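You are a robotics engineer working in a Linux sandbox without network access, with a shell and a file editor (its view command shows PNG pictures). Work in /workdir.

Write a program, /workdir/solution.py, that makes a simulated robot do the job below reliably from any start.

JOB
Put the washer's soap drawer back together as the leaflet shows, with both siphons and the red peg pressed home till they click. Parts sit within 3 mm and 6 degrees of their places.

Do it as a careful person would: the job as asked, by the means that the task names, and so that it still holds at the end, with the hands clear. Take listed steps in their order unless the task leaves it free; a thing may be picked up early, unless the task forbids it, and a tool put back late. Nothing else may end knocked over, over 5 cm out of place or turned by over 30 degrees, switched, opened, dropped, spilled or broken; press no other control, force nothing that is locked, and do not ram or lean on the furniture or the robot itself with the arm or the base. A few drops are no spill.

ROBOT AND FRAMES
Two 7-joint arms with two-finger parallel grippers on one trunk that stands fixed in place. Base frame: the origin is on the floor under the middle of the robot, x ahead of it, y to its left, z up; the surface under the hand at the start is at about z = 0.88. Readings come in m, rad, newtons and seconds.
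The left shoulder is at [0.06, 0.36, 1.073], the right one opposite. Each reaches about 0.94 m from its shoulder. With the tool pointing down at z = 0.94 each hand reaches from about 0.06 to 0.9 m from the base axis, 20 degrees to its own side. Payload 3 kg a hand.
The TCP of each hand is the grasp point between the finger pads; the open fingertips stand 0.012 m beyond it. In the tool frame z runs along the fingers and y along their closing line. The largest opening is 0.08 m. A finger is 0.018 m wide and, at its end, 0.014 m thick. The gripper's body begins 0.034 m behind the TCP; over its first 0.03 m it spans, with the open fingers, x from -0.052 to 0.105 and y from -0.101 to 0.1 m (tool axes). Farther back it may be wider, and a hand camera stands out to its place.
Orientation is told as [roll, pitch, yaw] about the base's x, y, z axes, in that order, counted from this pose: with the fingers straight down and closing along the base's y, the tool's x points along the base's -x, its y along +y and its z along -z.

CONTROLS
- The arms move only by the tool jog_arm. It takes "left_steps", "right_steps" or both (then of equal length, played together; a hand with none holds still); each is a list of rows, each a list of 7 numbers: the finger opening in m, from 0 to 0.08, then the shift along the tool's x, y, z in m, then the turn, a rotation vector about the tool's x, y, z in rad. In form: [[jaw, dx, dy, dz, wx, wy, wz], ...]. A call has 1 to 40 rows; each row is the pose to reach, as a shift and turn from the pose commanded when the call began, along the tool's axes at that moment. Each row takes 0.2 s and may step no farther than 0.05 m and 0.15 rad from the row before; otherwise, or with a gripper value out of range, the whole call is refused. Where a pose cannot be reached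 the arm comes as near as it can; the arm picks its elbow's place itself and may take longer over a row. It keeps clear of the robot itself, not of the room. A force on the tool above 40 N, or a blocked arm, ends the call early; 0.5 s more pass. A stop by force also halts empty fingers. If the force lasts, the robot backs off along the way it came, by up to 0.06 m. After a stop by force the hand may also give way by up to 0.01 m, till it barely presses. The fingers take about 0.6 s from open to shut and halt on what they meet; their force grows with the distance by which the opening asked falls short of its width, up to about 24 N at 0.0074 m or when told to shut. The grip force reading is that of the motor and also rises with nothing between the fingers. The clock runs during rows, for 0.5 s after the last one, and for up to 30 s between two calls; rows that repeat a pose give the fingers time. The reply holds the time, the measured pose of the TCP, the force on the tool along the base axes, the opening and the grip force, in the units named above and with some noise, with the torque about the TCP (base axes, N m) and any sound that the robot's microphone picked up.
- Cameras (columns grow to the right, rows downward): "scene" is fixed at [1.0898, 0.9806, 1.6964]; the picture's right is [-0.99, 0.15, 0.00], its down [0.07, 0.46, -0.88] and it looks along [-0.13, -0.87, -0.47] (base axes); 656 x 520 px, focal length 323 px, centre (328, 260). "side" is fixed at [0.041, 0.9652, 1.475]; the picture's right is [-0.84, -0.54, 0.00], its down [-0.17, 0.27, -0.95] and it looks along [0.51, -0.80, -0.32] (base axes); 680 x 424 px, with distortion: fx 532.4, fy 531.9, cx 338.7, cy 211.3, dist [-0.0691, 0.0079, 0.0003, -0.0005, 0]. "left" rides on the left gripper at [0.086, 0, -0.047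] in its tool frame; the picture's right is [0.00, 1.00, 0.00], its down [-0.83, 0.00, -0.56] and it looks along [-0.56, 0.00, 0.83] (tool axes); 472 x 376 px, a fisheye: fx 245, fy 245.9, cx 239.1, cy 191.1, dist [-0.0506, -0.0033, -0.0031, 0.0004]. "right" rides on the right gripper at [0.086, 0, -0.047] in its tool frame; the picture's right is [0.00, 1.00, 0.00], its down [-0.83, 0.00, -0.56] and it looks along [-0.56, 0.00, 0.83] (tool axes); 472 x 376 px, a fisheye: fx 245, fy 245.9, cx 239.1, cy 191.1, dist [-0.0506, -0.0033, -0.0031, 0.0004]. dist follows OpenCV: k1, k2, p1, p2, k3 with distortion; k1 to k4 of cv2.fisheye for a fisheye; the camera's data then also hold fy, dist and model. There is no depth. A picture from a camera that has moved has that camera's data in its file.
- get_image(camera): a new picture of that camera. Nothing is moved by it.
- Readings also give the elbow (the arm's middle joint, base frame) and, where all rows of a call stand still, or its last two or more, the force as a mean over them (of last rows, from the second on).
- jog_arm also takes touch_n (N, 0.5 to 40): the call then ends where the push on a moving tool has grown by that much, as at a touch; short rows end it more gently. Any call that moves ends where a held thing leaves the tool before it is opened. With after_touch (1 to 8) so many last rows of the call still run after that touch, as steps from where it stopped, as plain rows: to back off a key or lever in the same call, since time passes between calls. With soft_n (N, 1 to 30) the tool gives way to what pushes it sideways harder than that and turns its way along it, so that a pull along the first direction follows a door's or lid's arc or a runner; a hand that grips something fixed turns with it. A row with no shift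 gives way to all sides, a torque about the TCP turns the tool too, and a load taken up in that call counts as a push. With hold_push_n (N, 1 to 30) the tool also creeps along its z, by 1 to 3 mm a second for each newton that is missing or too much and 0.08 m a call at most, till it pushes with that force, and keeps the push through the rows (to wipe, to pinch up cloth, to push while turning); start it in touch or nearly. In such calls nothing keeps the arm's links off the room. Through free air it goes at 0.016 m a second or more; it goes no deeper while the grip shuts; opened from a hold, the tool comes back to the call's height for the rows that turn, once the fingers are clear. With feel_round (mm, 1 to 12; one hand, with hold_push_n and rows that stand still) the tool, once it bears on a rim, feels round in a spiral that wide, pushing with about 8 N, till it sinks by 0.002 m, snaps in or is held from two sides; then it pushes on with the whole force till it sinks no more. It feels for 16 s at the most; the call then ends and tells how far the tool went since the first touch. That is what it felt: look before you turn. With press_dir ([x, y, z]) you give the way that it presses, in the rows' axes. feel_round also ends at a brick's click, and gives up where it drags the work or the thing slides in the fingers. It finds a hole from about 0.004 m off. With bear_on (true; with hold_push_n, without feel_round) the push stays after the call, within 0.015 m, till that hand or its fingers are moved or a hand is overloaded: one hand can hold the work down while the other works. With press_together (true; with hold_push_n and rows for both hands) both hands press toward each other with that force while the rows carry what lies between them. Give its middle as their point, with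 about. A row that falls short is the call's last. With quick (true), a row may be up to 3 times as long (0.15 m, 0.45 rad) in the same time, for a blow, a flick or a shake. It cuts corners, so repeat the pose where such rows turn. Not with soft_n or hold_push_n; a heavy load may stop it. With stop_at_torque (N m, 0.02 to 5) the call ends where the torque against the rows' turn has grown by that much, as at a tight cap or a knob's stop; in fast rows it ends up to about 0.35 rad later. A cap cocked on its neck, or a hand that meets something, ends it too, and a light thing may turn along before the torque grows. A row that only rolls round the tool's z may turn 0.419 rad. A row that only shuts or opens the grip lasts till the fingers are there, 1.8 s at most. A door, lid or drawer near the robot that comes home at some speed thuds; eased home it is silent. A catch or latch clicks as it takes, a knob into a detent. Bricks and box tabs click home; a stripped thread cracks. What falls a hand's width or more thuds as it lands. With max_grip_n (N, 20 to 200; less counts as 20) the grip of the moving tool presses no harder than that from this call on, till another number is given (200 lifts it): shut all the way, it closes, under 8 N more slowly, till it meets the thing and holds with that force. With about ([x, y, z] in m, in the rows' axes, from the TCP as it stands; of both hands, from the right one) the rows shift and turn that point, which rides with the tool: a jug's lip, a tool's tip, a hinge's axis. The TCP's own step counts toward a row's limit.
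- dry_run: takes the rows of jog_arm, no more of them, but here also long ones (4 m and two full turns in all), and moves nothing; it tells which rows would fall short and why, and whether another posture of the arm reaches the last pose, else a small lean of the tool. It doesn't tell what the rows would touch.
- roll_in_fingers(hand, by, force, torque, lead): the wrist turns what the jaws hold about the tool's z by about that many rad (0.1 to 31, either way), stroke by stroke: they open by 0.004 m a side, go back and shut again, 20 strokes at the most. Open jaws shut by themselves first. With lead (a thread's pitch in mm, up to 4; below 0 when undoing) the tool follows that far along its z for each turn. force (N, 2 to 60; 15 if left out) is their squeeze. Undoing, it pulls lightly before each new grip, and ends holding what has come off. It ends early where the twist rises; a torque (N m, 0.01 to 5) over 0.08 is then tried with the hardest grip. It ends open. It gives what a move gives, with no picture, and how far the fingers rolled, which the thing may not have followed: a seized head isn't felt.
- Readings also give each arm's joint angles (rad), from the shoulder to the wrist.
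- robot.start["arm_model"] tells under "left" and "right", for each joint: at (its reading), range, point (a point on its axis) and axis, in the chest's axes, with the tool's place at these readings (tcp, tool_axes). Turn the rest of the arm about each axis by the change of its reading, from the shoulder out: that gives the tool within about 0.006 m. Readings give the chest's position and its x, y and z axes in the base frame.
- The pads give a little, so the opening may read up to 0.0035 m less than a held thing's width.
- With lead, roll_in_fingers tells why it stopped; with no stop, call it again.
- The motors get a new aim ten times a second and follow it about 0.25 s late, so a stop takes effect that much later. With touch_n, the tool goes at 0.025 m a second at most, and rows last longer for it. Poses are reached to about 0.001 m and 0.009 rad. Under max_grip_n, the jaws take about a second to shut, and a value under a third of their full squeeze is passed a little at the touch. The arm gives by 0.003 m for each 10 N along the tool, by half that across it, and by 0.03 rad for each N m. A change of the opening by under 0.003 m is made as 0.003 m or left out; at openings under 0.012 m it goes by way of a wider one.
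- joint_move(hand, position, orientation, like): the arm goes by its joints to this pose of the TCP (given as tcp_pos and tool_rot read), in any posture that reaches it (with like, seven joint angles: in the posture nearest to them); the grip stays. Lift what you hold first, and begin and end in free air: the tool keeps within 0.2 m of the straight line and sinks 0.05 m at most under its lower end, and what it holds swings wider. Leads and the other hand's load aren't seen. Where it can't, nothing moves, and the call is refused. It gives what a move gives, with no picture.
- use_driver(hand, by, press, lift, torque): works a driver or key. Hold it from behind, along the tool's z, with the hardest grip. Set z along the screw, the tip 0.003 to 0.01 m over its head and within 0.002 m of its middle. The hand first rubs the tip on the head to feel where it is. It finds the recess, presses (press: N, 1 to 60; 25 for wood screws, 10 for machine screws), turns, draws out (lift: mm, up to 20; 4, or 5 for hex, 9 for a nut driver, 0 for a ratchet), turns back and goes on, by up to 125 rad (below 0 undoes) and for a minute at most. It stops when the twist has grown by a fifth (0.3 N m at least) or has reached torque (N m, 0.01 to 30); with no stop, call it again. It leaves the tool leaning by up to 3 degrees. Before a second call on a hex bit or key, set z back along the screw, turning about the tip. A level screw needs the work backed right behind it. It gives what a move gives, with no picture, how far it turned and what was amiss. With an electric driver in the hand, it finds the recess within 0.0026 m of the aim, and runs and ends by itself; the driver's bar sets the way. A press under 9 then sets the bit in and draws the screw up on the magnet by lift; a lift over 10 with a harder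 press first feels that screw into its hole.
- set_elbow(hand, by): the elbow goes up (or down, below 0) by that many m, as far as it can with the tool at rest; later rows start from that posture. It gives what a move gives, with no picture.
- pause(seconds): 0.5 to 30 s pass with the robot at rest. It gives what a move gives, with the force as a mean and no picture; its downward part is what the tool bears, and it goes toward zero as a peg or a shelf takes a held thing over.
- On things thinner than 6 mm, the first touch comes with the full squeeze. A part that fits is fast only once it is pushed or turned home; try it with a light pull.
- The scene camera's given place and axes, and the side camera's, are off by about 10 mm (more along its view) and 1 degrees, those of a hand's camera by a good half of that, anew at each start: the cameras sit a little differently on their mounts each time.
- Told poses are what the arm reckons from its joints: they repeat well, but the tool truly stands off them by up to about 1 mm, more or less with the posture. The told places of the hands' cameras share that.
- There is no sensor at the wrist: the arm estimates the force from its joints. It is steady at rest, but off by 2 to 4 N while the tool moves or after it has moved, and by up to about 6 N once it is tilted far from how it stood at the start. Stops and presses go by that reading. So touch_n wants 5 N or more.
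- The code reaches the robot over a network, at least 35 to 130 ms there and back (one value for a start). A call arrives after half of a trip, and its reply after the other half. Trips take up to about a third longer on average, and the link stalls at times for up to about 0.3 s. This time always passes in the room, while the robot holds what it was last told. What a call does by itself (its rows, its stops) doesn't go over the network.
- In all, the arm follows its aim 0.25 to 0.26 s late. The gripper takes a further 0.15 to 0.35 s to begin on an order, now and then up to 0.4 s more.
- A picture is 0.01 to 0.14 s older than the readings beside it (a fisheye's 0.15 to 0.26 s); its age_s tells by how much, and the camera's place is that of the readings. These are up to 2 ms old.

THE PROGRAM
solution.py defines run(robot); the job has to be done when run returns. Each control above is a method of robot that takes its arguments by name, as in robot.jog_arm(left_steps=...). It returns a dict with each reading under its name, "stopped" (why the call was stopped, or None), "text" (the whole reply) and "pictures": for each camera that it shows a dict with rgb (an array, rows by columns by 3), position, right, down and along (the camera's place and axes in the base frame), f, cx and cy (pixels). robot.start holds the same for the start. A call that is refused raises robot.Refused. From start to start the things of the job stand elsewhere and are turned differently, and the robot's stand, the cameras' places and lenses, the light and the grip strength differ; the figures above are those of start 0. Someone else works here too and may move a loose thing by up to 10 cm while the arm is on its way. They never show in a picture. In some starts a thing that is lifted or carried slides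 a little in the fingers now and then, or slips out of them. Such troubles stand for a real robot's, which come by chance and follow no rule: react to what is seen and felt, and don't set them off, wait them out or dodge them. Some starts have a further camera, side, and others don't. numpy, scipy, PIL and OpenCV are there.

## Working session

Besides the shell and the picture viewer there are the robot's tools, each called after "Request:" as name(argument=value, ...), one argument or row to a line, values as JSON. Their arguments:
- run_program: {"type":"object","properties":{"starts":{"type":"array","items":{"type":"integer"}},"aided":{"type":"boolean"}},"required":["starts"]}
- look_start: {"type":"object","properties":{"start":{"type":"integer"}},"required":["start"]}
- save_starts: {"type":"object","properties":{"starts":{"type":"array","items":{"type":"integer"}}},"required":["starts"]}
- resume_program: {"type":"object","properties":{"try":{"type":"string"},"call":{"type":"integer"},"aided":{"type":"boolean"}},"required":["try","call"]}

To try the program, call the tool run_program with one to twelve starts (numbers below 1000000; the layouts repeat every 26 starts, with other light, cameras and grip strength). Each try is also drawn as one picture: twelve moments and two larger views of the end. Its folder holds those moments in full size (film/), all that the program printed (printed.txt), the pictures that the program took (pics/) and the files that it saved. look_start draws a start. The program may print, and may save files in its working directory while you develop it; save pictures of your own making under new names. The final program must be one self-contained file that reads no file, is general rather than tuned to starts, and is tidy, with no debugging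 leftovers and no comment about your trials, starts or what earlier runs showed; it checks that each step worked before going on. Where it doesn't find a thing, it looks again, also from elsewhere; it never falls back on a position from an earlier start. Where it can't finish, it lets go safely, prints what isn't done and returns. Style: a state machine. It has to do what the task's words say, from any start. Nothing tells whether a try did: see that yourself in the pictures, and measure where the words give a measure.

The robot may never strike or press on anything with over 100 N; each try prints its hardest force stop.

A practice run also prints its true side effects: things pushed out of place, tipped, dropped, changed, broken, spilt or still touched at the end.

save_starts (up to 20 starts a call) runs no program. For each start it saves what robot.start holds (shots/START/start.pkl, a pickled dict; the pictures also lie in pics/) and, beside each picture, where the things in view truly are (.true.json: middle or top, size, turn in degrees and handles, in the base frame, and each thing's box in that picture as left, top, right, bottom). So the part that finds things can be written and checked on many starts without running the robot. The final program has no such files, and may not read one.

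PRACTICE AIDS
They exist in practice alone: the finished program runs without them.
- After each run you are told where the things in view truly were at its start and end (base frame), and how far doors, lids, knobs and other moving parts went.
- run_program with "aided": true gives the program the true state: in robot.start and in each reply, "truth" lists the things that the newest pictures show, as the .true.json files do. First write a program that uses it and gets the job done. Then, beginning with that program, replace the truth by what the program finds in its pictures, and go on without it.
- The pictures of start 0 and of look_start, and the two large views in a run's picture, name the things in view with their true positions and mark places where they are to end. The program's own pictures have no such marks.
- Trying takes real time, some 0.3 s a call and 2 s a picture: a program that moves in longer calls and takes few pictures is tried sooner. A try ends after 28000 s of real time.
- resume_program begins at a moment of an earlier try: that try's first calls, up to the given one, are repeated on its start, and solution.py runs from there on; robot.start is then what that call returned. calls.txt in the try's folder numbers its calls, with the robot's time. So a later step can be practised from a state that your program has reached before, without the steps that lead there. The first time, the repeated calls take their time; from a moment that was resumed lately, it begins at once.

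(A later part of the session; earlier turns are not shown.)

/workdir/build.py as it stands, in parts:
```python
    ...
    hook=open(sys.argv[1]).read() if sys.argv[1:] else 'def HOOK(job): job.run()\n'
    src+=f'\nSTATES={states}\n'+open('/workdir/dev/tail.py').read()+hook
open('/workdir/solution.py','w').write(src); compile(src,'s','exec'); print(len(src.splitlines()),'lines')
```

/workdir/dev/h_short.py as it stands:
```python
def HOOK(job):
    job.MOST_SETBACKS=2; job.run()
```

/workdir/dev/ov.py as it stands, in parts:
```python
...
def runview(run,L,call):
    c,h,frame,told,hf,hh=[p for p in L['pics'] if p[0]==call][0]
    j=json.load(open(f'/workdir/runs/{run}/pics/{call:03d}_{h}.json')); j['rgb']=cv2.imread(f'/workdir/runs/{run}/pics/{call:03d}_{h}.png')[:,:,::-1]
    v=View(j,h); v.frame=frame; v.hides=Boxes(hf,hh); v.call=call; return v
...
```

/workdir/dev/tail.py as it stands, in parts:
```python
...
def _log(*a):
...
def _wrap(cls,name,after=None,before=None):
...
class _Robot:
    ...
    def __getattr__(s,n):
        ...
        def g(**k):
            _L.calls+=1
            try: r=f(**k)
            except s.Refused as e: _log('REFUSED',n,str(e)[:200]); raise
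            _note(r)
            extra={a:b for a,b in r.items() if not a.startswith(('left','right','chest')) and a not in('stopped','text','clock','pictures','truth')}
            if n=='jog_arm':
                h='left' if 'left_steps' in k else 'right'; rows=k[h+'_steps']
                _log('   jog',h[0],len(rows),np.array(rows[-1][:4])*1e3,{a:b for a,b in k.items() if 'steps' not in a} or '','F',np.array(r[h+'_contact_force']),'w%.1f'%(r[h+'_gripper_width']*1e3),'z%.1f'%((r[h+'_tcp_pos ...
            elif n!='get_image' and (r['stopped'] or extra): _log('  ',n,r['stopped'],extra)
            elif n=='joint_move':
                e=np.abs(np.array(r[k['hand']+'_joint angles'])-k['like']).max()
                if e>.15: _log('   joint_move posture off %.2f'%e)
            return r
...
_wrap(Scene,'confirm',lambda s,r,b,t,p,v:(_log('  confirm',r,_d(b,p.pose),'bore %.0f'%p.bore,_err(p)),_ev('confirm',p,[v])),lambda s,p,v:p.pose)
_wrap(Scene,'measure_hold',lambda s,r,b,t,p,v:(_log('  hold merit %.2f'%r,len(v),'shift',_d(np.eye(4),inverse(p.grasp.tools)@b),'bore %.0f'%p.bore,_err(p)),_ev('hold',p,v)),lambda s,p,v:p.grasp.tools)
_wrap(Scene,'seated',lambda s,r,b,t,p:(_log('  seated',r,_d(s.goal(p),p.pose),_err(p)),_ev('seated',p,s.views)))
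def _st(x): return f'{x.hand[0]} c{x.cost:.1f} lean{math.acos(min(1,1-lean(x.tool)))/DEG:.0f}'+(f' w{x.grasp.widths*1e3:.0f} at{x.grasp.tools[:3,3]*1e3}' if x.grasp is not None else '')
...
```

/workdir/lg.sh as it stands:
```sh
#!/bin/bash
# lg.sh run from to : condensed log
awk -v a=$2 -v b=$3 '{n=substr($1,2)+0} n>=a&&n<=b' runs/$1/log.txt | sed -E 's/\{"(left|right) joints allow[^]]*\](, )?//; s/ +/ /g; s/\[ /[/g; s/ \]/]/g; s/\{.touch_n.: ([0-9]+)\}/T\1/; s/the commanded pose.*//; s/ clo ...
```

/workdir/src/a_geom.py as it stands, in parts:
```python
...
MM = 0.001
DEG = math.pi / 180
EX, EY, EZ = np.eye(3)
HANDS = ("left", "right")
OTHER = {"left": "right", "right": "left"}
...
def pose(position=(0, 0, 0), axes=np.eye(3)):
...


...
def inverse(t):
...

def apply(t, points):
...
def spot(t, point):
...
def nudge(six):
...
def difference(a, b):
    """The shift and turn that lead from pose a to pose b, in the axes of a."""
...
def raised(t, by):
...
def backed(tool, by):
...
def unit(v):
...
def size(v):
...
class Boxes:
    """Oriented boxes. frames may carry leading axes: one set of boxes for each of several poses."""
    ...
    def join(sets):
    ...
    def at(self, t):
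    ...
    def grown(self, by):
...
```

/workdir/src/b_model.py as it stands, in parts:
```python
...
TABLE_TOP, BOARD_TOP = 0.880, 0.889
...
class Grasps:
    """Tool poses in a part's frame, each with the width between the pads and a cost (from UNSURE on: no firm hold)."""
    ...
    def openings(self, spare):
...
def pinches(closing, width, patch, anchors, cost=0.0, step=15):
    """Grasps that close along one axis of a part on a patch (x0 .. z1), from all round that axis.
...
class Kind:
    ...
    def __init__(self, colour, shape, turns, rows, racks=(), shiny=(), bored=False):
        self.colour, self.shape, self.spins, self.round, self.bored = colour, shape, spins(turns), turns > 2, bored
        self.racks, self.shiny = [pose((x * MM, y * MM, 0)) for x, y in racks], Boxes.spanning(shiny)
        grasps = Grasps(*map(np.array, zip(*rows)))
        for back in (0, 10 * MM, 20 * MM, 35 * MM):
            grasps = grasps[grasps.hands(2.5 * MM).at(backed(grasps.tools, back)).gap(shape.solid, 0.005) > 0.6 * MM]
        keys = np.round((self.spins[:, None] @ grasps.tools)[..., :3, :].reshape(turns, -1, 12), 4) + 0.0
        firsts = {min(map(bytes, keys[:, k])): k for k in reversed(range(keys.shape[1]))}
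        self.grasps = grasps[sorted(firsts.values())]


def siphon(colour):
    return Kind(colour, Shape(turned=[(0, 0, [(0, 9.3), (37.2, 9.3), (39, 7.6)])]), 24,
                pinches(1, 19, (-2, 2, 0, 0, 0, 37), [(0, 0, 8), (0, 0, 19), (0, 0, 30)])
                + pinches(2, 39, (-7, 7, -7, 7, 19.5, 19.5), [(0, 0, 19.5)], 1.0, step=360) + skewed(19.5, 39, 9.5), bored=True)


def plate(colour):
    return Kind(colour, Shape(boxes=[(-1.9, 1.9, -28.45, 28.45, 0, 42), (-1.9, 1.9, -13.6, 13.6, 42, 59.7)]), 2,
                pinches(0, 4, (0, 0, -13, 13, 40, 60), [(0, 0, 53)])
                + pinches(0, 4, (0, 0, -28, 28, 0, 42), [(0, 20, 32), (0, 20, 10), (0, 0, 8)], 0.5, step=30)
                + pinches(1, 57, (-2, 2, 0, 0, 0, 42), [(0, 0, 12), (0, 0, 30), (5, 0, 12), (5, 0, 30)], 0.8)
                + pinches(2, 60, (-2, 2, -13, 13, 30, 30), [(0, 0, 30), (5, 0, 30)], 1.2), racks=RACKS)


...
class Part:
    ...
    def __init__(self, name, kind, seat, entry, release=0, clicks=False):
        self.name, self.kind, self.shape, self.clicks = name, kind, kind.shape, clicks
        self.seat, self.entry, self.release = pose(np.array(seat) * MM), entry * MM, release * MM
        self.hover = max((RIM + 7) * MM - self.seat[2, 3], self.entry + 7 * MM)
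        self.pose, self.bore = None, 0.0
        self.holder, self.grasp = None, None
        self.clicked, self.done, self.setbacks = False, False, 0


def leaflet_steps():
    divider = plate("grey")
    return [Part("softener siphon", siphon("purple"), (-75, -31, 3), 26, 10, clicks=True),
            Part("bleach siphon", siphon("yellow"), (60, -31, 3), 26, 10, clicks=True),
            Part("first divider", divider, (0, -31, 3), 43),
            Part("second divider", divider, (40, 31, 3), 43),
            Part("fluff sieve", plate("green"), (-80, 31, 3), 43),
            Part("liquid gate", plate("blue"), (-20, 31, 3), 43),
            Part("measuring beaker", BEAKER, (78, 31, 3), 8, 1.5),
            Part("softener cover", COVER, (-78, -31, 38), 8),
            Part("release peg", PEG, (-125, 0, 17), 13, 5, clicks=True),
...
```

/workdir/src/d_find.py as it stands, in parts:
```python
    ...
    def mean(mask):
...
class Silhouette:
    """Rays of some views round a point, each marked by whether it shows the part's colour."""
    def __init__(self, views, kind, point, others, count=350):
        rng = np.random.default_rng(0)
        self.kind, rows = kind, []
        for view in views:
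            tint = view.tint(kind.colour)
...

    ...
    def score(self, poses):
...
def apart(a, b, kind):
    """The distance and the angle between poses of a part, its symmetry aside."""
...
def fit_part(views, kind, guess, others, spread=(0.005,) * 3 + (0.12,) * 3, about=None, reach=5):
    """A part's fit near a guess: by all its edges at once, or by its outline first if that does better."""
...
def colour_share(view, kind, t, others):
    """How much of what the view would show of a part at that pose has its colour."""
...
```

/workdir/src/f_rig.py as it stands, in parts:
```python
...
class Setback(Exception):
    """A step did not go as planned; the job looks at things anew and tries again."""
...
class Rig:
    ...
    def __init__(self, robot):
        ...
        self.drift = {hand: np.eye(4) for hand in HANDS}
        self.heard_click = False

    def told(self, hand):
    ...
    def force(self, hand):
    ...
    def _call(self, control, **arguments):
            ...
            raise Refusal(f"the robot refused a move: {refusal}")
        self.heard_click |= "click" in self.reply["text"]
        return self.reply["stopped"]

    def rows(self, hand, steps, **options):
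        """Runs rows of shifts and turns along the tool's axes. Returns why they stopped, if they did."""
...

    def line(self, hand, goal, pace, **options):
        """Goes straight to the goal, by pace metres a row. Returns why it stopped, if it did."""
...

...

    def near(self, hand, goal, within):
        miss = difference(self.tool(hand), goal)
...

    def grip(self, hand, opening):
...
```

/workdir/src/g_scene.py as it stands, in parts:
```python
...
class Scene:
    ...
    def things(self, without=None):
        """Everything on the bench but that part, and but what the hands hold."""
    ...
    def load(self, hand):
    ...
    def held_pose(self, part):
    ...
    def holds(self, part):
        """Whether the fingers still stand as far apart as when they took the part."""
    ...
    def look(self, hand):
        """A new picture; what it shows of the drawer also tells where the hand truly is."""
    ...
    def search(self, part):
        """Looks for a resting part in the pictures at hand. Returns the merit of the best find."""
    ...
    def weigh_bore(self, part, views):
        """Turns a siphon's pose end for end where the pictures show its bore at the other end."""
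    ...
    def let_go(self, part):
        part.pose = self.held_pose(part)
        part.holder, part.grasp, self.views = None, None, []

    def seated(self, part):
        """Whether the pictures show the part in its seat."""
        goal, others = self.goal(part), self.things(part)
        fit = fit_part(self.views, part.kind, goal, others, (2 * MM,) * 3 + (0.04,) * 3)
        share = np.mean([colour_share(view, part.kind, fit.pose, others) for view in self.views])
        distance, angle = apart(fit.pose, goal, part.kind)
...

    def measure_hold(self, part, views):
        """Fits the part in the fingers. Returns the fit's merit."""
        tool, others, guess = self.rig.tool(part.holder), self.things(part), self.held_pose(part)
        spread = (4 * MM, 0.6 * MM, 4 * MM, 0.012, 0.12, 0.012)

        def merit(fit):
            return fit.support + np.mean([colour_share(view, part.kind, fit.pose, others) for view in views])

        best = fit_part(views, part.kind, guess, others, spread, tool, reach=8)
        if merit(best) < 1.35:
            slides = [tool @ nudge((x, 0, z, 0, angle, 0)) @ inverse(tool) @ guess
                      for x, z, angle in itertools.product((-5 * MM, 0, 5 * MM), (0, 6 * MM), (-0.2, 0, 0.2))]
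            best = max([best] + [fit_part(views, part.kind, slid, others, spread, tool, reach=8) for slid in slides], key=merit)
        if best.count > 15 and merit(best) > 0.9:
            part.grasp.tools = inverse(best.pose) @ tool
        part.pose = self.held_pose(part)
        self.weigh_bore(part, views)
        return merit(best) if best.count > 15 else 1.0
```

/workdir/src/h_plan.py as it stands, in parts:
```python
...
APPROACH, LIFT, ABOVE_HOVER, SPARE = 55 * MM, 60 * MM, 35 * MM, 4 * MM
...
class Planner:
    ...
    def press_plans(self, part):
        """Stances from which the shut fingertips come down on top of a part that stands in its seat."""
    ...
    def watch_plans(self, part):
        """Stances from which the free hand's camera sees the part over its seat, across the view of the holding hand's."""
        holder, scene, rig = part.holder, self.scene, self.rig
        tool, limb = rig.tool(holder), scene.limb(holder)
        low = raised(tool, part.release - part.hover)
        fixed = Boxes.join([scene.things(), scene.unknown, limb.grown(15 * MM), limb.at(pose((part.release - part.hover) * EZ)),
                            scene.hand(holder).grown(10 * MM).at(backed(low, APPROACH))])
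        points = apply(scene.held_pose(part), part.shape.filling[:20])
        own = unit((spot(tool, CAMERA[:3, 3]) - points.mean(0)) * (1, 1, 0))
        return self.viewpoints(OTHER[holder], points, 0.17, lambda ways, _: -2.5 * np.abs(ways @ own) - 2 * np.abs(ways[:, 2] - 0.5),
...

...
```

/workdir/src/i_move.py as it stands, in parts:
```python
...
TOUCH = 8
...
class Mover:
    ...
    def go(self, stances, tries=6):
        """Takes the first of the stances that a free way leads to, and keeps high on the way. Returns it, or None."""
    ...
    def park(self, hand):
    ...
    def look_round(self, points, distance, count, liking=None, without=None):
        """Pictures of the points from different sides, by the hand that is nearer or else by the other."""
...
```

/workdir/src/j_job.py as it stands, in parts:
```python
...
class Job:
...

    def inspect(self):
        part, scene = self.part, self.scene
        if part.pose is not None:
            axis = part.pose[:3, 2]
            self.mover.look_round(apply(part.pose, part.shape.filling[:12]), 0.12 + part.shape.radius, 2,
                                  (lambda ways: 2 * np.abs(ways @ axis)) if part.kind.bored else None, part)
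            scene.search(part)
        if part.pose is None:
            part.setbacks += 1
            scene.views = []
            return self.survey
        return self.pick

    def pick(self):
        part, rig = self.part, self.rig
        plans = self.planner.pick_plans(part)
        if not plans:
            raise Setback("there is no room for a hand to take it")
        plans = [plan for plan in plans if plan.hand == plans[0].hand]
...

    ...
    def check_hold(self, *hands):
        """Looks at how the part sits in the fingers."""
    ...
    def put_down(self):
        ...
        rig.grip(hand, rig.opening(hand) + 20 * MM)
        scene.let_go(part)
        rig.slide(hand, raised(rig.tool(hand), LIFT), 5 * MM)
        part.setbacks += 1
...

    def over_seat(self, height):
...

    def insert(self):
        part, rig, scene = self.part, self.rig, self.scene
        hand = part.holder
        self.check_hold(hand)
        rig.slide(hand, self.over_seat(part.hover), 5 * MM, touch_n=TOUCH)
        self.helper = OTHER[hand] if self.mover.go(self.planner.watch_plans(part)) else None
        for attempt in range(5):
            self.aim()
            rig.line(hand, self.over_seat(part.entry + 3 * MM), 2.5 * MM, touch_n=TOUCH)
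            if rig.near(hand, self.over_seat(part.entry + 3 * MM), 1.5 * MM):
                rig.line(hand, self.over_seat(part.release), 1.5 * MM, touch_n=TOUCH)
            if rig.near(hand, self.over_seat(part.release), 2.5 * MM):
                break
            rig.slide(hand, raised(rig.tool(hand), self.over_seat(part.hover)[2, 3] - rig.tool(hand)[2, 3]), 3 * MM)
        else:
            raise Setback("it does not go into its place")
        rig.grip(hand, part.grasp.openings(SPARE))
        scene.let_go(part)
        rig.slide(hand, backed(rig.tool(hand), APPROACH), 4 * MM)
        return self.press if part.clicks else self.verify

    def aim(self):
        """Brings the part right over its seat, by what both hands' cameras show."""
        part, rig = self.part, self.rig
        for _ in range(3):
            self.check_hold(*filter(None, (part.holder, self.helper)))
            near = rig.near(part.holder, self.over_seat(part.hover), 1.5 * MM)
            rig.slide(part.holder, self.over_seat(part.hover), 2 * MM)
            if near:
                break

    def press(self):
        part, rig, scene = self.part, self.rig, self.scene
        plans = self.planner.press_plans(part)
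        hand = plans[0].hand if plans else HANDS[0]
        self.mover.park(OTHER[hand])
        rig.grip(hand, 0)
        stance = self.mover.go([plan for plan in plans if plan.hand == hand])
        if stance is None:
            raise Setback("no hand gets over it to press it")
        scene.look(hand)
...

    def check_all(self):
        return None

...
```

View /workdir/v/a.png

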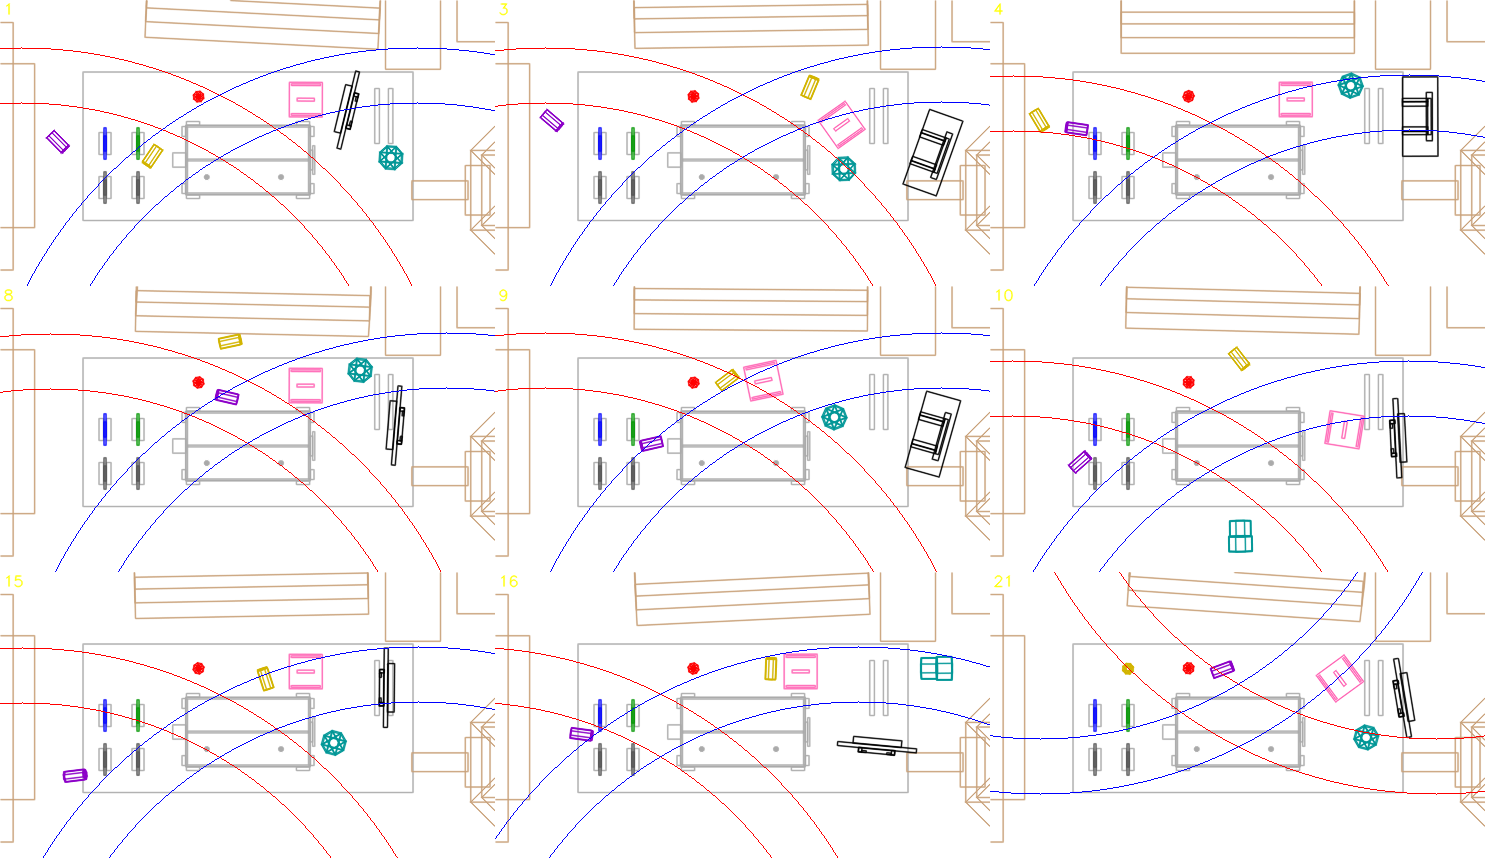

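```bash
cd /workdir && ls runs/011_start5/pics/*.png | xargs -n1 basename | tr '\n' ' ' | cut -c1-700; ls runs/011_start5/pics/*.png | wc -l; grep -n get_image runs/011_start5/calls.txt | head -30 | awk '{printf $1" "}'; python -c "
import pickle; L=pickle.load(open('runs/011_start5/log.pkl','rb')); print([p[0] for p in L['pics']][:30])"
```

```text
000_left.png 000_right.png 000_scene.png 007_left.png 012_right.png 019_left.png 023_left.png 026_left.png 031_left.png 036_left.png 044_right.png 048_right.png 052_right.png 055_right.png 060_right.png 068_left.png 072_left.png 077_left.png 084_right.png 088_right.png 091_right.png 1002_right.png 1010_right.png 1015_right.png 101_left.png 1020_right.png 1022_left.png 1025_right.png 1027_left.png 1042_right.png 1045_right.png 106_left.png 113_left.png 117_left.png 126_left.png 141_left.png 146_left.png 151_left.png 155_left.png 164_left.png 173_left.png 175_right.png 178_right.png 188_right.png 194_right.png 202_right.png 204_left.png 207_right.png 209_left.png 225_right.png 237_left.png 241
194
6:6 10:10 15:15 18:18 21:21 25:25 29:29 35:35 38:38 41:41 44:44 48:48 54:54 57:57 61:61 67:67 70:70 73:73 81:81 85:85 91:91 94:94 102:102 115:115 119:119 124:124 127:127 135:135 143:143 145:145 [6, 10, 15, 18, 21, 25, 29, 35, 38, 41, 44, 48, 54, 57, 61, 67, 70, 73, 81, 85, 91, 94, 102, 115, 119, 124, 127, 135, 143, 145]
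```

```bash
cd /workdir && python - <<'E'
p='dev/ov.py'; s=open(p).read()
s=s.replace("""    j=json.load(open(f'/workdir/runs/{run}/pics/{call:03d}_{h}.json')); j['rgb']=cv2.imread(f'/workdir/runs/{run}/pics/{call:03d}_{h}.png')[:,:,::-1]""",
"""    fs=sorted(glob.glob(f'/workdir/runs/{run}/pics/*.png'),key=lambda f:int(f.split('/')[-1].split('_')[0])); f=fs[len(fs)-len(L['pics'])+[p[0] for p in L['pics']].index(call)]
    j=json.load(open(f[:-3]+'json')); j['rgb']=cv2.imread(f)[:,:,::-1]""")
open(p,'w').write(s)
E
python dev/ov.py 011_start5 143,145,177,258,313,316,329,390,406
```

```text
(no output)
```

View /workdir/v/a.png

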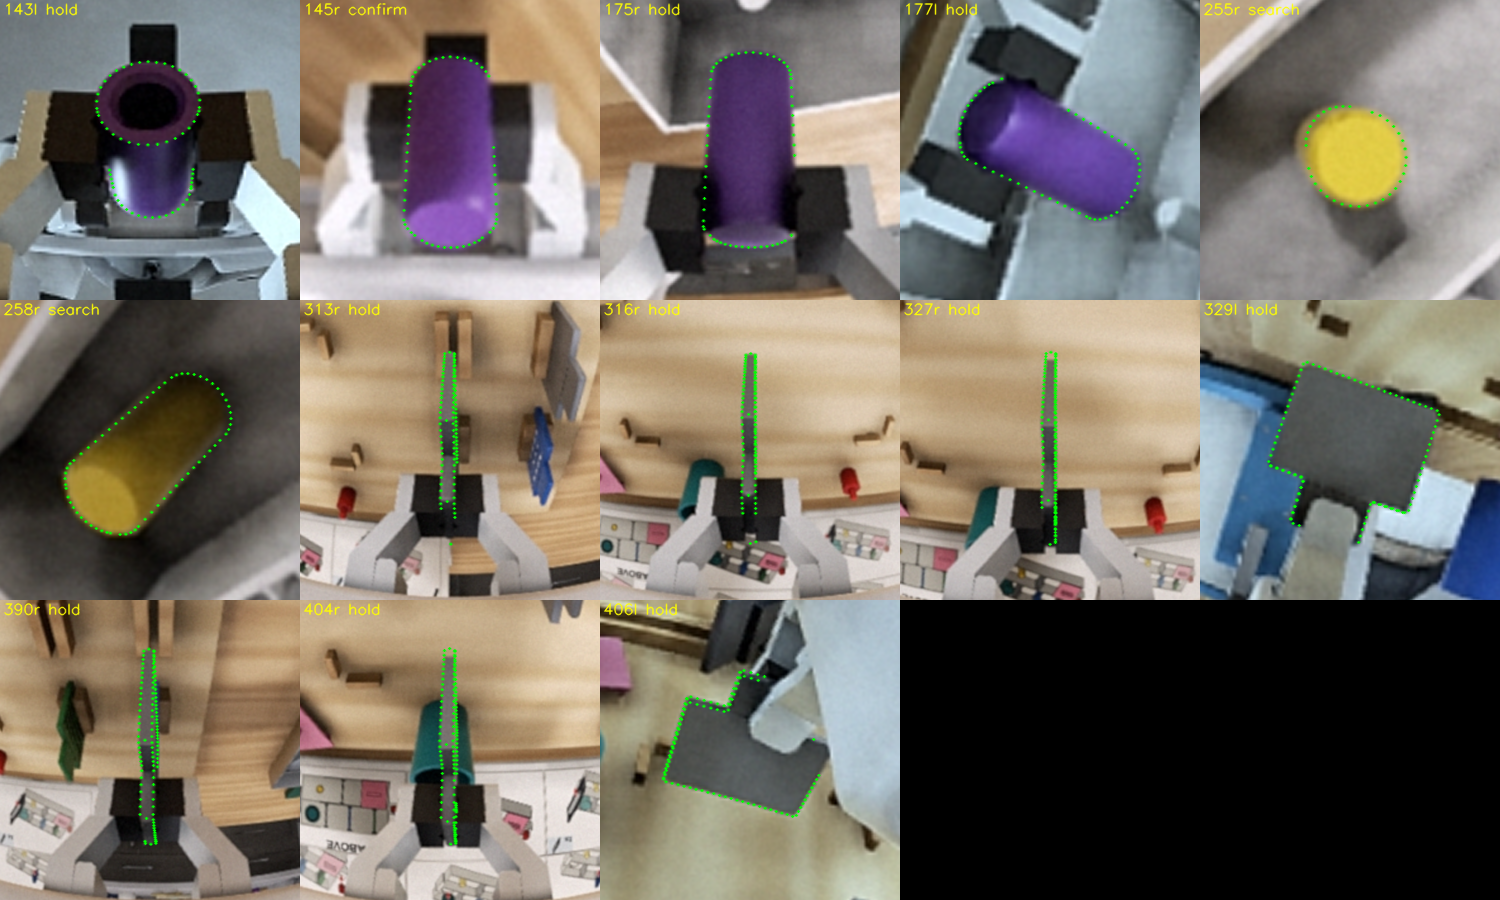

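```bash
cd /workdir && for r in 011_start5 011_start22; do for c in $(grep "left the tool" runs/$r/log.txt | grep -v SETBACK | sed -E 's/^\[([0-9]+)\].*/\1/'); do echo "== $r $c"; ./lg.sh $r $((c-4)) $((c+2)) look; done; done; grep -o "'heard': '[^']*'" runs/011_*/log.txt | sort | uniq -c
```

```text
== 011_start5 494
[490] jog l 8 [20 0.4 -0.2 15.9] T8 F [-0.2 -0.6 1.4] w20.5 z54.6
[491] jog l 1 [0 0 0 0] F [0.1 -0.1 2] w3.3 z54.9
[493] jog l 6 [0 0.1 0.1 -16] T20 F [-1.1 0.1 -0.4] w3.3 z70.6
[494] jog l 6 [0 0.3 0.1 -44] F [-0.4 -1 -0.7] w0.0 z115.3 stopped in row 6 (left hand): the held thing left the tool; 
[494] SETBACK the left hand did not get through: stopped in row 6 (left hand): the held thing left the tool; 
[494] STATE recover fluff sieve
[495] jog l 1 [30 0 0 0] F [-0.3 -1.1 -0.8] w30.0 z115.1
[496] STATE choose fluff sieve
[496] STATE inspect fluff sieve
== 011_start5 583
[579] jog l 6 [0 4.3 0 -15.4] T20 F [-0.3 0.2 -0.7] w4.0 z70.7
[580] jog l 6 [0 11.8 0 -42.4] F [-0.6 0.9 0] w4.0 z114.9
[580] STATE hold liquid gate
[582] hold merit 1.88 1 shift [0.4 -0.4 0.3] [0.2 -2.2 0.1] bore 0 err [0.4 -0.2 -0.2] tilt 2/0
[582] place_plans 1 l c0.2 lean17 w4 at[0.4 -1 54.9] t0
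[583] joint_move stopped (left hand): the held thing left the tool; 
[583] SETBACK the left arm did not get through: stopped (left hand): the held thing left the tool; 
[583] STATE recover liquid gate
[584] jog l 1 [30 0 0 0] F [-0.1 0.5 -0.5] w30.0 z120.0
[585] STATE choose liquid gate
[585] STATE inspect liquid gate
== 011_start5 682
[678] jog r 2 [22 -0.8 -0.2 1.9] T8 F [1.7 1.1 2.9] w22.4 z41.4
[679] jog r 8 [22 0.4 -0.3 15.8] T8 F [2 0.6 0.9] w22.4 z27.8
[680] jog r 1 [0 0 0 0] F [2.2 0.6 1] w5.3 z28.0
[682] jog r 6 [0 8.2 -0.1 -13.7] T20 F [2 -0.4 -0.5] w0.0 z44.4 stopped in row 6 (right hand): the held thing left the tool; 
[682] SETBACK the right hand did not get through: stopped in row 6 (right hand): the held thing left the tool; 
[682] STATE recover softener cover
[683] jog r 1 [30 0 0 0] F [2 -0.4 -0.5] w30.0 z44.4
== 011_start5 918
[914] jog r 3 [23 -2.6 0.9 3.4] T8 F [1.9 0.2 -0.4] w23.4 z84.0
[915] jog r 8 [23 -0.5 -0.6 16] T8 F [0.2 0.8 1.2] w23.4 z68.3
[916] jog r 1 [0 0 0 0] F [0.2 0.8 1.3] w6.3 z68.4
[918] jog r 6 [0 -3.9 0 -15.5] T20 F [2.2 -0.5 0.9] w0.0 z84.1 stopped in row 6 (right hand): the held thing left the tool; 
[918] SETBACK the right hand did not get through: stopped in row 6 (right hand): the held thing left the tool; 
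[918] STATE recover drawer front
[919] jog r 1 [30 0 0 0] F [2.2 -0.5 0.9] w30.0 z84.1
== 011_start22 311
[308] STATE insert first divider
[310] hold merit 1.44 1 shift [-1.7 0.6 8.8] [-0.6 1.6 -1.8] bore 0 err [-0.2 1.8 0.9] tilt 2/4
[311] jog l 6 [0 2.8 -0.6 26.3] T8 F [-1.9 0.5 0] w0.0 z114.5 stopped in row 6 (left hand): the held thing left the tool; 
[311] SETBACK the left hand did not get through: stopped in row 6 (left hand): the held thing left the tool; 
[311] STATE recover first divider
[312] jog l 1 [30 0 0 0] F [-1.8 0.6 0.1] w30.0 z114.6
[313] STATE choose first divider
[313] STATE inspect first divider
== 011_start22 567
[563] jog l 8 [20 -0.5 0 15.8] T8 F [-1.4 0.7 1.2] w20.5 z56.9
[564] jog l 1 [0 0 0 0] F [-1.3 0.5 1.2] w3.2 z56.8
[566] jog l 6 [0 0.1 0.1 -16] T20 F [-2.3 0.8 0.3] w3.2 z71.8
[567] jog l 6 [0 0.3 0.2 -44] F [-2.4 1 0.1] w0.0 z110.1 stopped in row 6 (left hand): the held thing left the tool; 
[567] SETBACK the left hand did not get through: stopped in row 6 (left hand): the held thing left the tool; 
[567] STATE recover liquid gate
[568] jog l 1 [30 0 0 0] F [-2.3 1 0] w30.0 z109.9
[569] STATE choose liquid gate
[569] STATE inspect liquid gate
      2 runs/011_start22/log.txt:'heard': 'snap'
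      2 runs/011_start5/log.txt:'heard': 'snap'
```

```bash
cd /workdir && ./lg.sh 011_start22 296 311 look; ./lg.sh 011_start5 495 512 look | head -20; python dev/ov.py 011_start22 305,307,310
```

```text
[296] jog l 8 [20 1.8 0.6 37.5] T8 F [-2.2 0 1] w19.8 z73.4
[298] confirm True [0.2 -1.3 0.7] [-0.9 -0.3 -0] bore 0 err [1.7 0.7 1.6] tilt 5/0
[299] jog l 2 [20 -0.1 0.2 1.1] T8 F [-2.9 0.2 1.1] w19.8 z72.3
[300] jog l 8 [20 0.9 -0.2 15.6] T8 F [-3.5 1.5 0.9] w19.8 z57.0
[301] jog l 1 [0 0 0 0] F [-3.2 0.6 1.1] w3.2 z56.9
[303] jog l 6 [0 -1.3 0.1 -15.9] T20 F [-2.4 0.5 0.3] w3.2 z72.4
[304] jog l 6 [0 -3.6 0.4 -43.9] F [-2.4 1.2 0.5] w3.2 z116.9
[304] STATE hold first divider
[306] hold merit 1.59 1 shift [2.5 0.1 -1.9] [0.1 1.3 0.7] bore 0 err [-1.8 0.9 3.1] tilt 4/0
[306] place_plans 2 l c0.0 lean1 w4 at[0 1.8 53.4] t0
[308] STATE insert first divider
[310] hold merit 1.44 1 shift [-1.7 0.6 8.8] [-0.6 1.6 -1.8] bore 0 err [-0.2 1.8 0.9] tilt 2/4
[311] jog l 6 [0 2.8 -0.6 26.3] T8 F [-1.9 0.5 0] w0.0 z114.5 stopped in row 6 (left hand): the held thing left the tool; 
[311] SETBACK the left hand did not get through: stopped in row 6 (left hand): the held thing left the tool; 
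[311] STATE recover first divider
[495] jog l 1 [30 0 0 0] F [-0.3 -1.1 -0.8] w30.0 z115.1
[496] STATE choose fluff sieve
[496] STATE inspect fluff sieve
[497] jog l 1 [80 0 0 0] F [-0.3 -1 -0.8] w79.9 z115.1
[506] search fluff sieve merit 1.50 bore 0 err [-1.2 0.2 -0.1] tilt 0/0 t0
[506] STATE pick fluff sieve
[506] pick_plans 184 l c0.1 lean0 w4 at[0 0 55] t2
[507] jog l 1 [20 0 0 0] F [-1.2 1.1 0.2] w19.8 z186.5
[511] confirm True [0 0 -0] [0 0.1 -0.1] bore 0 err [-1.2 0.2 -0.1] tilt 0/0
[512] jog l 8 [20 0.4 0 37.2] T8 F [-0.3 1.4 0.7] w19.8 z72.6
```

```bash
cd /workdir && cat > ed.py <<'E'
def edit(p,*pairs):
    p='/workdir/'+p; s=open(p).read()
    for a,b in zip(pairs[::2],pairs[1::2]):
        if isinstance(a,tuple):
            i=s.index(a[0]); j=s.index(a[1],i+1) if a[1] else len(s); s=s[:i]+b+s[j:]
        else:
            assert s.count(a)==1,(s.count(a),a); s=s.replace(a,b)
    open(p,'w').write(s)
E
python - <<'E'
from ed import edit
edit('src/f_rig.py',
"        self.heard_click = False\n","        self.sounds = \"\"\n",
"""        self.heard_click |= "click" in self.reply["text"]\n""","""        self.sounds += str(self.reply.get("heard") or "")\n""",
("    def line(self","    def near(self"),'''    def line(self, hand, goal, pace, within=1.2 * MM, **options):
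        """Goes straight to the goal, by pace metres a row, and makes up for a shortfall. Returns why it stopped, if it did."""
        for _ in range(4):
            whole = difference(self.tool(hand), goal)
            count = max(1, math.ceil(size(whole[:3]) / pace), math.ceil(size(whole[3:]) / min(8 * pace, 0.12)))
            stopped = self.rows(hand, np.arange(1, min(count, 40) + 1)[:, None] / count * whole, **options)
            if stopped or self.near(hand, goal, within) or size(difference(self.tool(hand), goal)[:3]) > 0.8 * size(whole[:3]):
                break
        return stopped

    def slide(self, hand, goal, pace, within=1.2 * MM, **options):
        stopped = self.line(hand, goal, pace, within, **options)
        if stopped or not self.near(hand, goal, 4 * MM):
            raise Setback(f"the {hand} hand did not get through: {stopped or 'out of reach'}")

    def push(self, hand, way, farthest, force):
        """Pushes along a direction (base axes) in small steps, till it bears that force or has gone that far."""
        start, rest = self.tool(hand), self.force(hand)
        step = np.concatenate([way @ start[:3, :3] * MM, np.zeros(3)])
        for _ in range(25):
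            bearing = (rest - self.force(hand)) @ way
            if bearing > force or (self.tool(hand) - start)[:3, 3] @ way > farthest:
                return
            if self.rows(hand, np.arange(1, np.clip((force - bearing) // 3, 1, 5) + 1)[:, None] * step):
                return

''')
edit('src/b_model.py',
'(-75, -31, 3), 26, 10','(-75, -31, 4.5), 25, 9','(60, -31, 3), 26, 10','(60, -31, 4.5), 25, 9',
"[(0, 0, 53)])","[(0, 0, 53)])\n                + pinches(0, 4, (0, 0, -13, 13, 15, 60), [(0, 0, 45), (0, 0, 37)])",
"        grasps = Grasps(*map(np.array, zip(*rows)))\n","        grasps = Grasps(*map(np.array, zip(*rows)))\n        grasps.costs += 12 * size(grasps.tools[:, :3, 3] - shape.middle)\n",
"[(0, 0, 8), (0, 0, 19), (0, 0, 30)])","[(0, 0, z) for z in (7, 13, 19, 26, 33)])",
)
edit('src/g_scene.py',
("    def seated(self, part):","    def measure_hold"),'''    def find_at_seat(self, part):
        """Whether the pictures show the part in its guide, home or standing proud; if so its pose is noted."""
        others = self.things(part)
        fits = [fit_part(self.views, part.kind, raised(self.goal(part), height), others, (2 * MM,) * 3 + (0.04,) * 3, reach=4)
                for height in np.arange(0, part.entry + 4 * MM, 4 * MM)]
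        merits = [self.merit(part, fit, self.views, others) + 0.05 * (self.proud(part, fit.pose) < 2 * MM) for fit in fits]
        if max(merits) > 1:
            part.pose = fits[np.argmax(merits)].pose
        return max(merits) > 1 and self.proud(part, part.pose) < np.inf

    def proud(self, part, t):
        """How high a part at that pose stands above its seat; inf if it is not in its guide."""
        goal, middle = self.goal(part), part.shape.middle
        offset = spot(t, middle) - spot(goal, middle)
        guided = size(offset[:2]) < 3 * MM + 0.15 * abs(offset[2]) and apart(t, goal, part.kind)[1] < 5 * DEG + 15 * abs(offset[2])
        return offset[2] if guided and offset[2] < part.entry - 2 * MM else np.inf

    @staticmethod
    def merit(part, fit, views, others):
        return fit.support + np.mean([colour_share(view, part.kind, fit.pose, others) for view in views])

''',
("    def measure_hold",None),'''    def measure_hold(self, part, views):
        """Fits the part in the fingers, where it may have slid or turned. Returns the fit's merit.

        A single picture tells little about depth, so it has to speak clearly for a change.
        """
        tool, others, guess = self.rig.tool(part.holder), self.things(part), self.held_pose(part)
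        tight, loose = (0.7 * MM, 0.5 * MM, 0.7 * MM, 0.008, 0.015, 0.008), (4 * MM, 0.6 * MM, 4 * MM, 0.012, 0.12, 0.012)
        fits = [fit_part(views, part.kind, guess, others, spread, tool, reach=6) for spread in (tight, loose)]
        if fits[0].count < 15:
            return 1.0
        if max(fit.support for fit in fits) < 0.75:
            slides = np.random.default_rng(0).normal(size=(2000, 6)) * (6 * MM, 0, 7 * MM, 0, 0.3, 0)
            poses = tool @ nudge(slides) @ inverse(tool) @ guess
            scores = Silhouette(views, part.kind, spot(guess, part.shape.middle), others).score(poses)
            fits += [fit_part(views, part.kind, slid, others, loose, tool, reach=6) for slid in poses[np.argsort(-scores)[:6]]]
        merits = np.array([self.merit(part, fit, views, others) for fit in fits])
        merits[2:] -= 0.05
        merits[0] += 0.1 if len(views) == 1 else -0.03
        best = part.last_fit = fits[merits.argmax()]
        if merits.max() > 0.9:
            part.grasp.tools = inverse(best.pose) @ tool
        part.pose = self.held_pose(part)
        self.weigh_bore(part, views)
        return merits.max()
''',
'''        part.pose = self.held_pose(part)
        part.holder, part.grasp, self.views = None, None, []
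''','''        part.pose = self.held_pose(part)
        part.holder, part.grasp, self.views = None, None, []

    def lose(self, part):
        """Notes that a part has slipped out of the fingers; it is expected right below them."""
        self.let_go(part)
        part.pose = raised(part.pose, BOARD_TOP - apply(part.pose, part.shape.points)[:, 2].min())
''')
edit('src/d_find.py',
"        self.kind, rows = kind, []\n","        self.kind, rows = kind, [(np.zeros((0, 3)),) * 2 + (np.zeros(0),) * 3]\n")
edit('src/h_plan.py',
("        holder, scene, rig = part.holder","        own = unit("),'''        holder, scene, rig = part.holder, self.scene, self.rig
        tool, limb = rig.tool(holder), scene.limb(holder)
        drop = part.release - part.hover - ABOVE_HOVER
        fixed = Boxes.join([scene.things(), scene.hand(holder).grown(10 * MM).at(backed(raised(tool, drop), APPROACH))]
                           + [limb.grown(12 * MM).at(pose(share * drop * EZ)) for share in (-0.3, 0.4, 1)])
        points = apply(raised(scene.held_pose(part), -ABOVE_HOVER / 2), part.shape.filling[:20])
''')
edit('src/j_job.py',
("    def inspect(self):","    def pick(self):"),'''    def inspect(self):
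        """Finds the part in close pictures from two sides."""
        part, scene = self.part, self.scene
        for _ in range(3):
            if part.pose is None:
                break
            before = part.pose
            self.mover.look_round(apply(before, part.shape.filling[:12]), 0.12 + part.shape.radius, 2,
                                  (lambda ways: 2 * np.abs(ways @ before[:3, 2])) if part.kind.bored else None, part)
            scene.search(part)
            if part.pose is not None and apart(part.pose, before, part.kind)[0] < 0.04:
                in_guide = scene.proud(part, part.pose) < np.inf
                return self.verify if part.clicked or (in_guide and part.presses < 3) else self.pick
        part.setbacks += 1
        scene.views = []
        return self.survey

''',
'''            raise Setback("there is no room for a hand to take it")''','''            part.setbacks += 3
            raise Setback("there is no room for a hand to take it")''',
("    def insert(self):","    def check_all(self):"),'''    def insert(self):
        part, rig, scene = self.part, self.rig, self.scene
        hand = part.holder
        self.helper = OTHER[hand] if self.mover.go(self.planner.watch_plans(part)) else None
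        self.aim(part.hover + ABOVE_HOVER, np.inf)
        for attempt in range(5):
            rig.slide(hand, self.over_seat(part.hover), 5 * MM, touch_n=TOUCH)
            self.aim(part.hover, 1.5 * MM)
            if not rig.line(hand, self.over_seat(part.entry + 3 * MM), 2.5 * MM, 0.3 * MM, touch_n=TOUCH):
                rig.line(hand, self.over_seat(part.release), 1.5 * MM, 3 * MM, touch_n=TOUCH)
            if not scene.holds(part):
                raise Setback("it has slipped out of the fingers")
            if rig.near(hand, self.over_seat(part.release), 3 * MM):
                break
            rig.slide(hand, raised(rig.tool(hand), self.over_seat(part.hover)[2, 3] - rig.tool(hand)[2, 3]), 3 * MM)
        else:
            raise Setback("it does not go into its place")
        rig.grip(hand, part.grasp.openings(SPARE))
        scene.let_go(part)
        part.presses = 0
        rig.slide(hand, backed(rig.tool(hand), APPROACH), 4 * MM)
        return self.press if part.clicks else self.verify

    def aim(self, height, within):
        """Brings the part right over its seat, by what both hands' cameras show."""
        part, rig = self.part, self.rig
        for _ in range(3):
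            self.check_hold(*filter(None, (part.holder, self.helper)))
            near = rig.near(part.holder, self.over_seat(height), within)
            if within < np.inf:
                rig.slide(part.holder, self.over_seat(height), 2 * MM, 0.4 * MM)
            if near:
                break

    def press(self):
        """The shut fingertips push the part down its guide: firmly if it has to click, else lightly."""
        part, rig, scene = self.part, self.rig, self.scene
        part.presses += 1
        plans = self.planner.press_plans(part)
        hand = plans[0].hand if plans else HANDS[0]
        self.mover.park(OTHER[hand])
        rig.grip(hand, 0)
        stance = self.mover.go([plan for plan in plans if plan.hand == hand])
        if stance is None:
            raise Setback("no hand gets over it to press it")
        scene.look(hand)
        height = np.clip(scene.proud(part, part.pose), 0, part.entry)
        rig.line(hand, raised(stance.tool, height + 4 * MM - APPROACH), 3 * MM, 0.5 * MM, touch_n=TOUCH)
        rig.sounds = ""
        rig.push(hand, -EZ, rig.tool(hand)[2, 3] - stance.tool[2, 3] + APPROACH + 5 * MM, 29 if part.clicks else 10)
        part.clicked = part.clicks and (part.clicked or "snap" in rig.sounds or "click" in rig.sounds)
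        rig.slide(hand, stance.tool, 6 * MM)
        scene.views = []
        return self.verify

    def verify(self):
        part, scene = self.part, self.scene
        top = part.shape.points[np.argsort(part.shape.points[:, 2])[-12:]]
        self.mover.look_round(apply(scene.goal(part), top), 0.17, 2, None, part)
        if not scene.find_at_seat(part) and not part.clicked:
            raise Setback("it does not sit in its place")
        if part.clicked if part.clicks else scene.proud(part, part.pose) < 2.5 * MM:
            part.done, part.pose = True, scene.goal(part)
            return self.choose
        if part.presses < 3:
            return self.press
        raise Setback("it does not go home")

''',
"            scene.let_go(part)\n        for hand in sorted","            scene.lose(part)\n        for hand in sorted")
edit('src/b_model.py',"self.clicked, self.done, self.setbacks = False, False, 0","self.clicked, self.done = False, False\n        self.presses, self.setbacks = 0, 0")
edit('dev/tail.py',"_wrap(Scene,'seated',","_wrap(Scene,'find_at_seat',","_log('  hold merit %.2f'%r,len(v)","_log('  hold merit %.2f s%.2f'%(r,getattr(getattr(p,'last_fit',0),'support',0)),len(v)",
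"'w%.1f'%(r[h+'_gripper_width']*1e3)","'w%.1f g%.0f'%(r[h+'_gripper_width']*1e3,r[h+'_finger_force'])")
edit('dev/h_short.py',"MOST_SETBACKS=2","MOST_SETBACKS=4")
E
python build.py dev/h_short.py; cd dev; python t_plan.py 5 15 2>&1 | tail -3
```

```text
2160 lines
5 pur l5.6/0~0.98>15 t18 | yel l0.5/16>15 | gre r0.4/0>0 | gre r0.5/0>0 | gre l0.5/0>0 | blu l0.6/15>15 | tea r2.8/0>0 | pin r2.6/30>30 | red r5.3/18~1.04>0 t15 | bla r2.7/15>15 t57
15 pur l8.9/2~1.02~1.03>15 t25 | yel r8.8/1 NOPASS t18 | gre l0.4/0>0 | gre l0.5/15>15 | gre l0.5/0>0 | blu l0.4/0>0 | tea r2.8/0>0 | pin r1.3/15>15 | red l5.3/17~1.02>0 t15 | bla r2.3/0>0 t76
```

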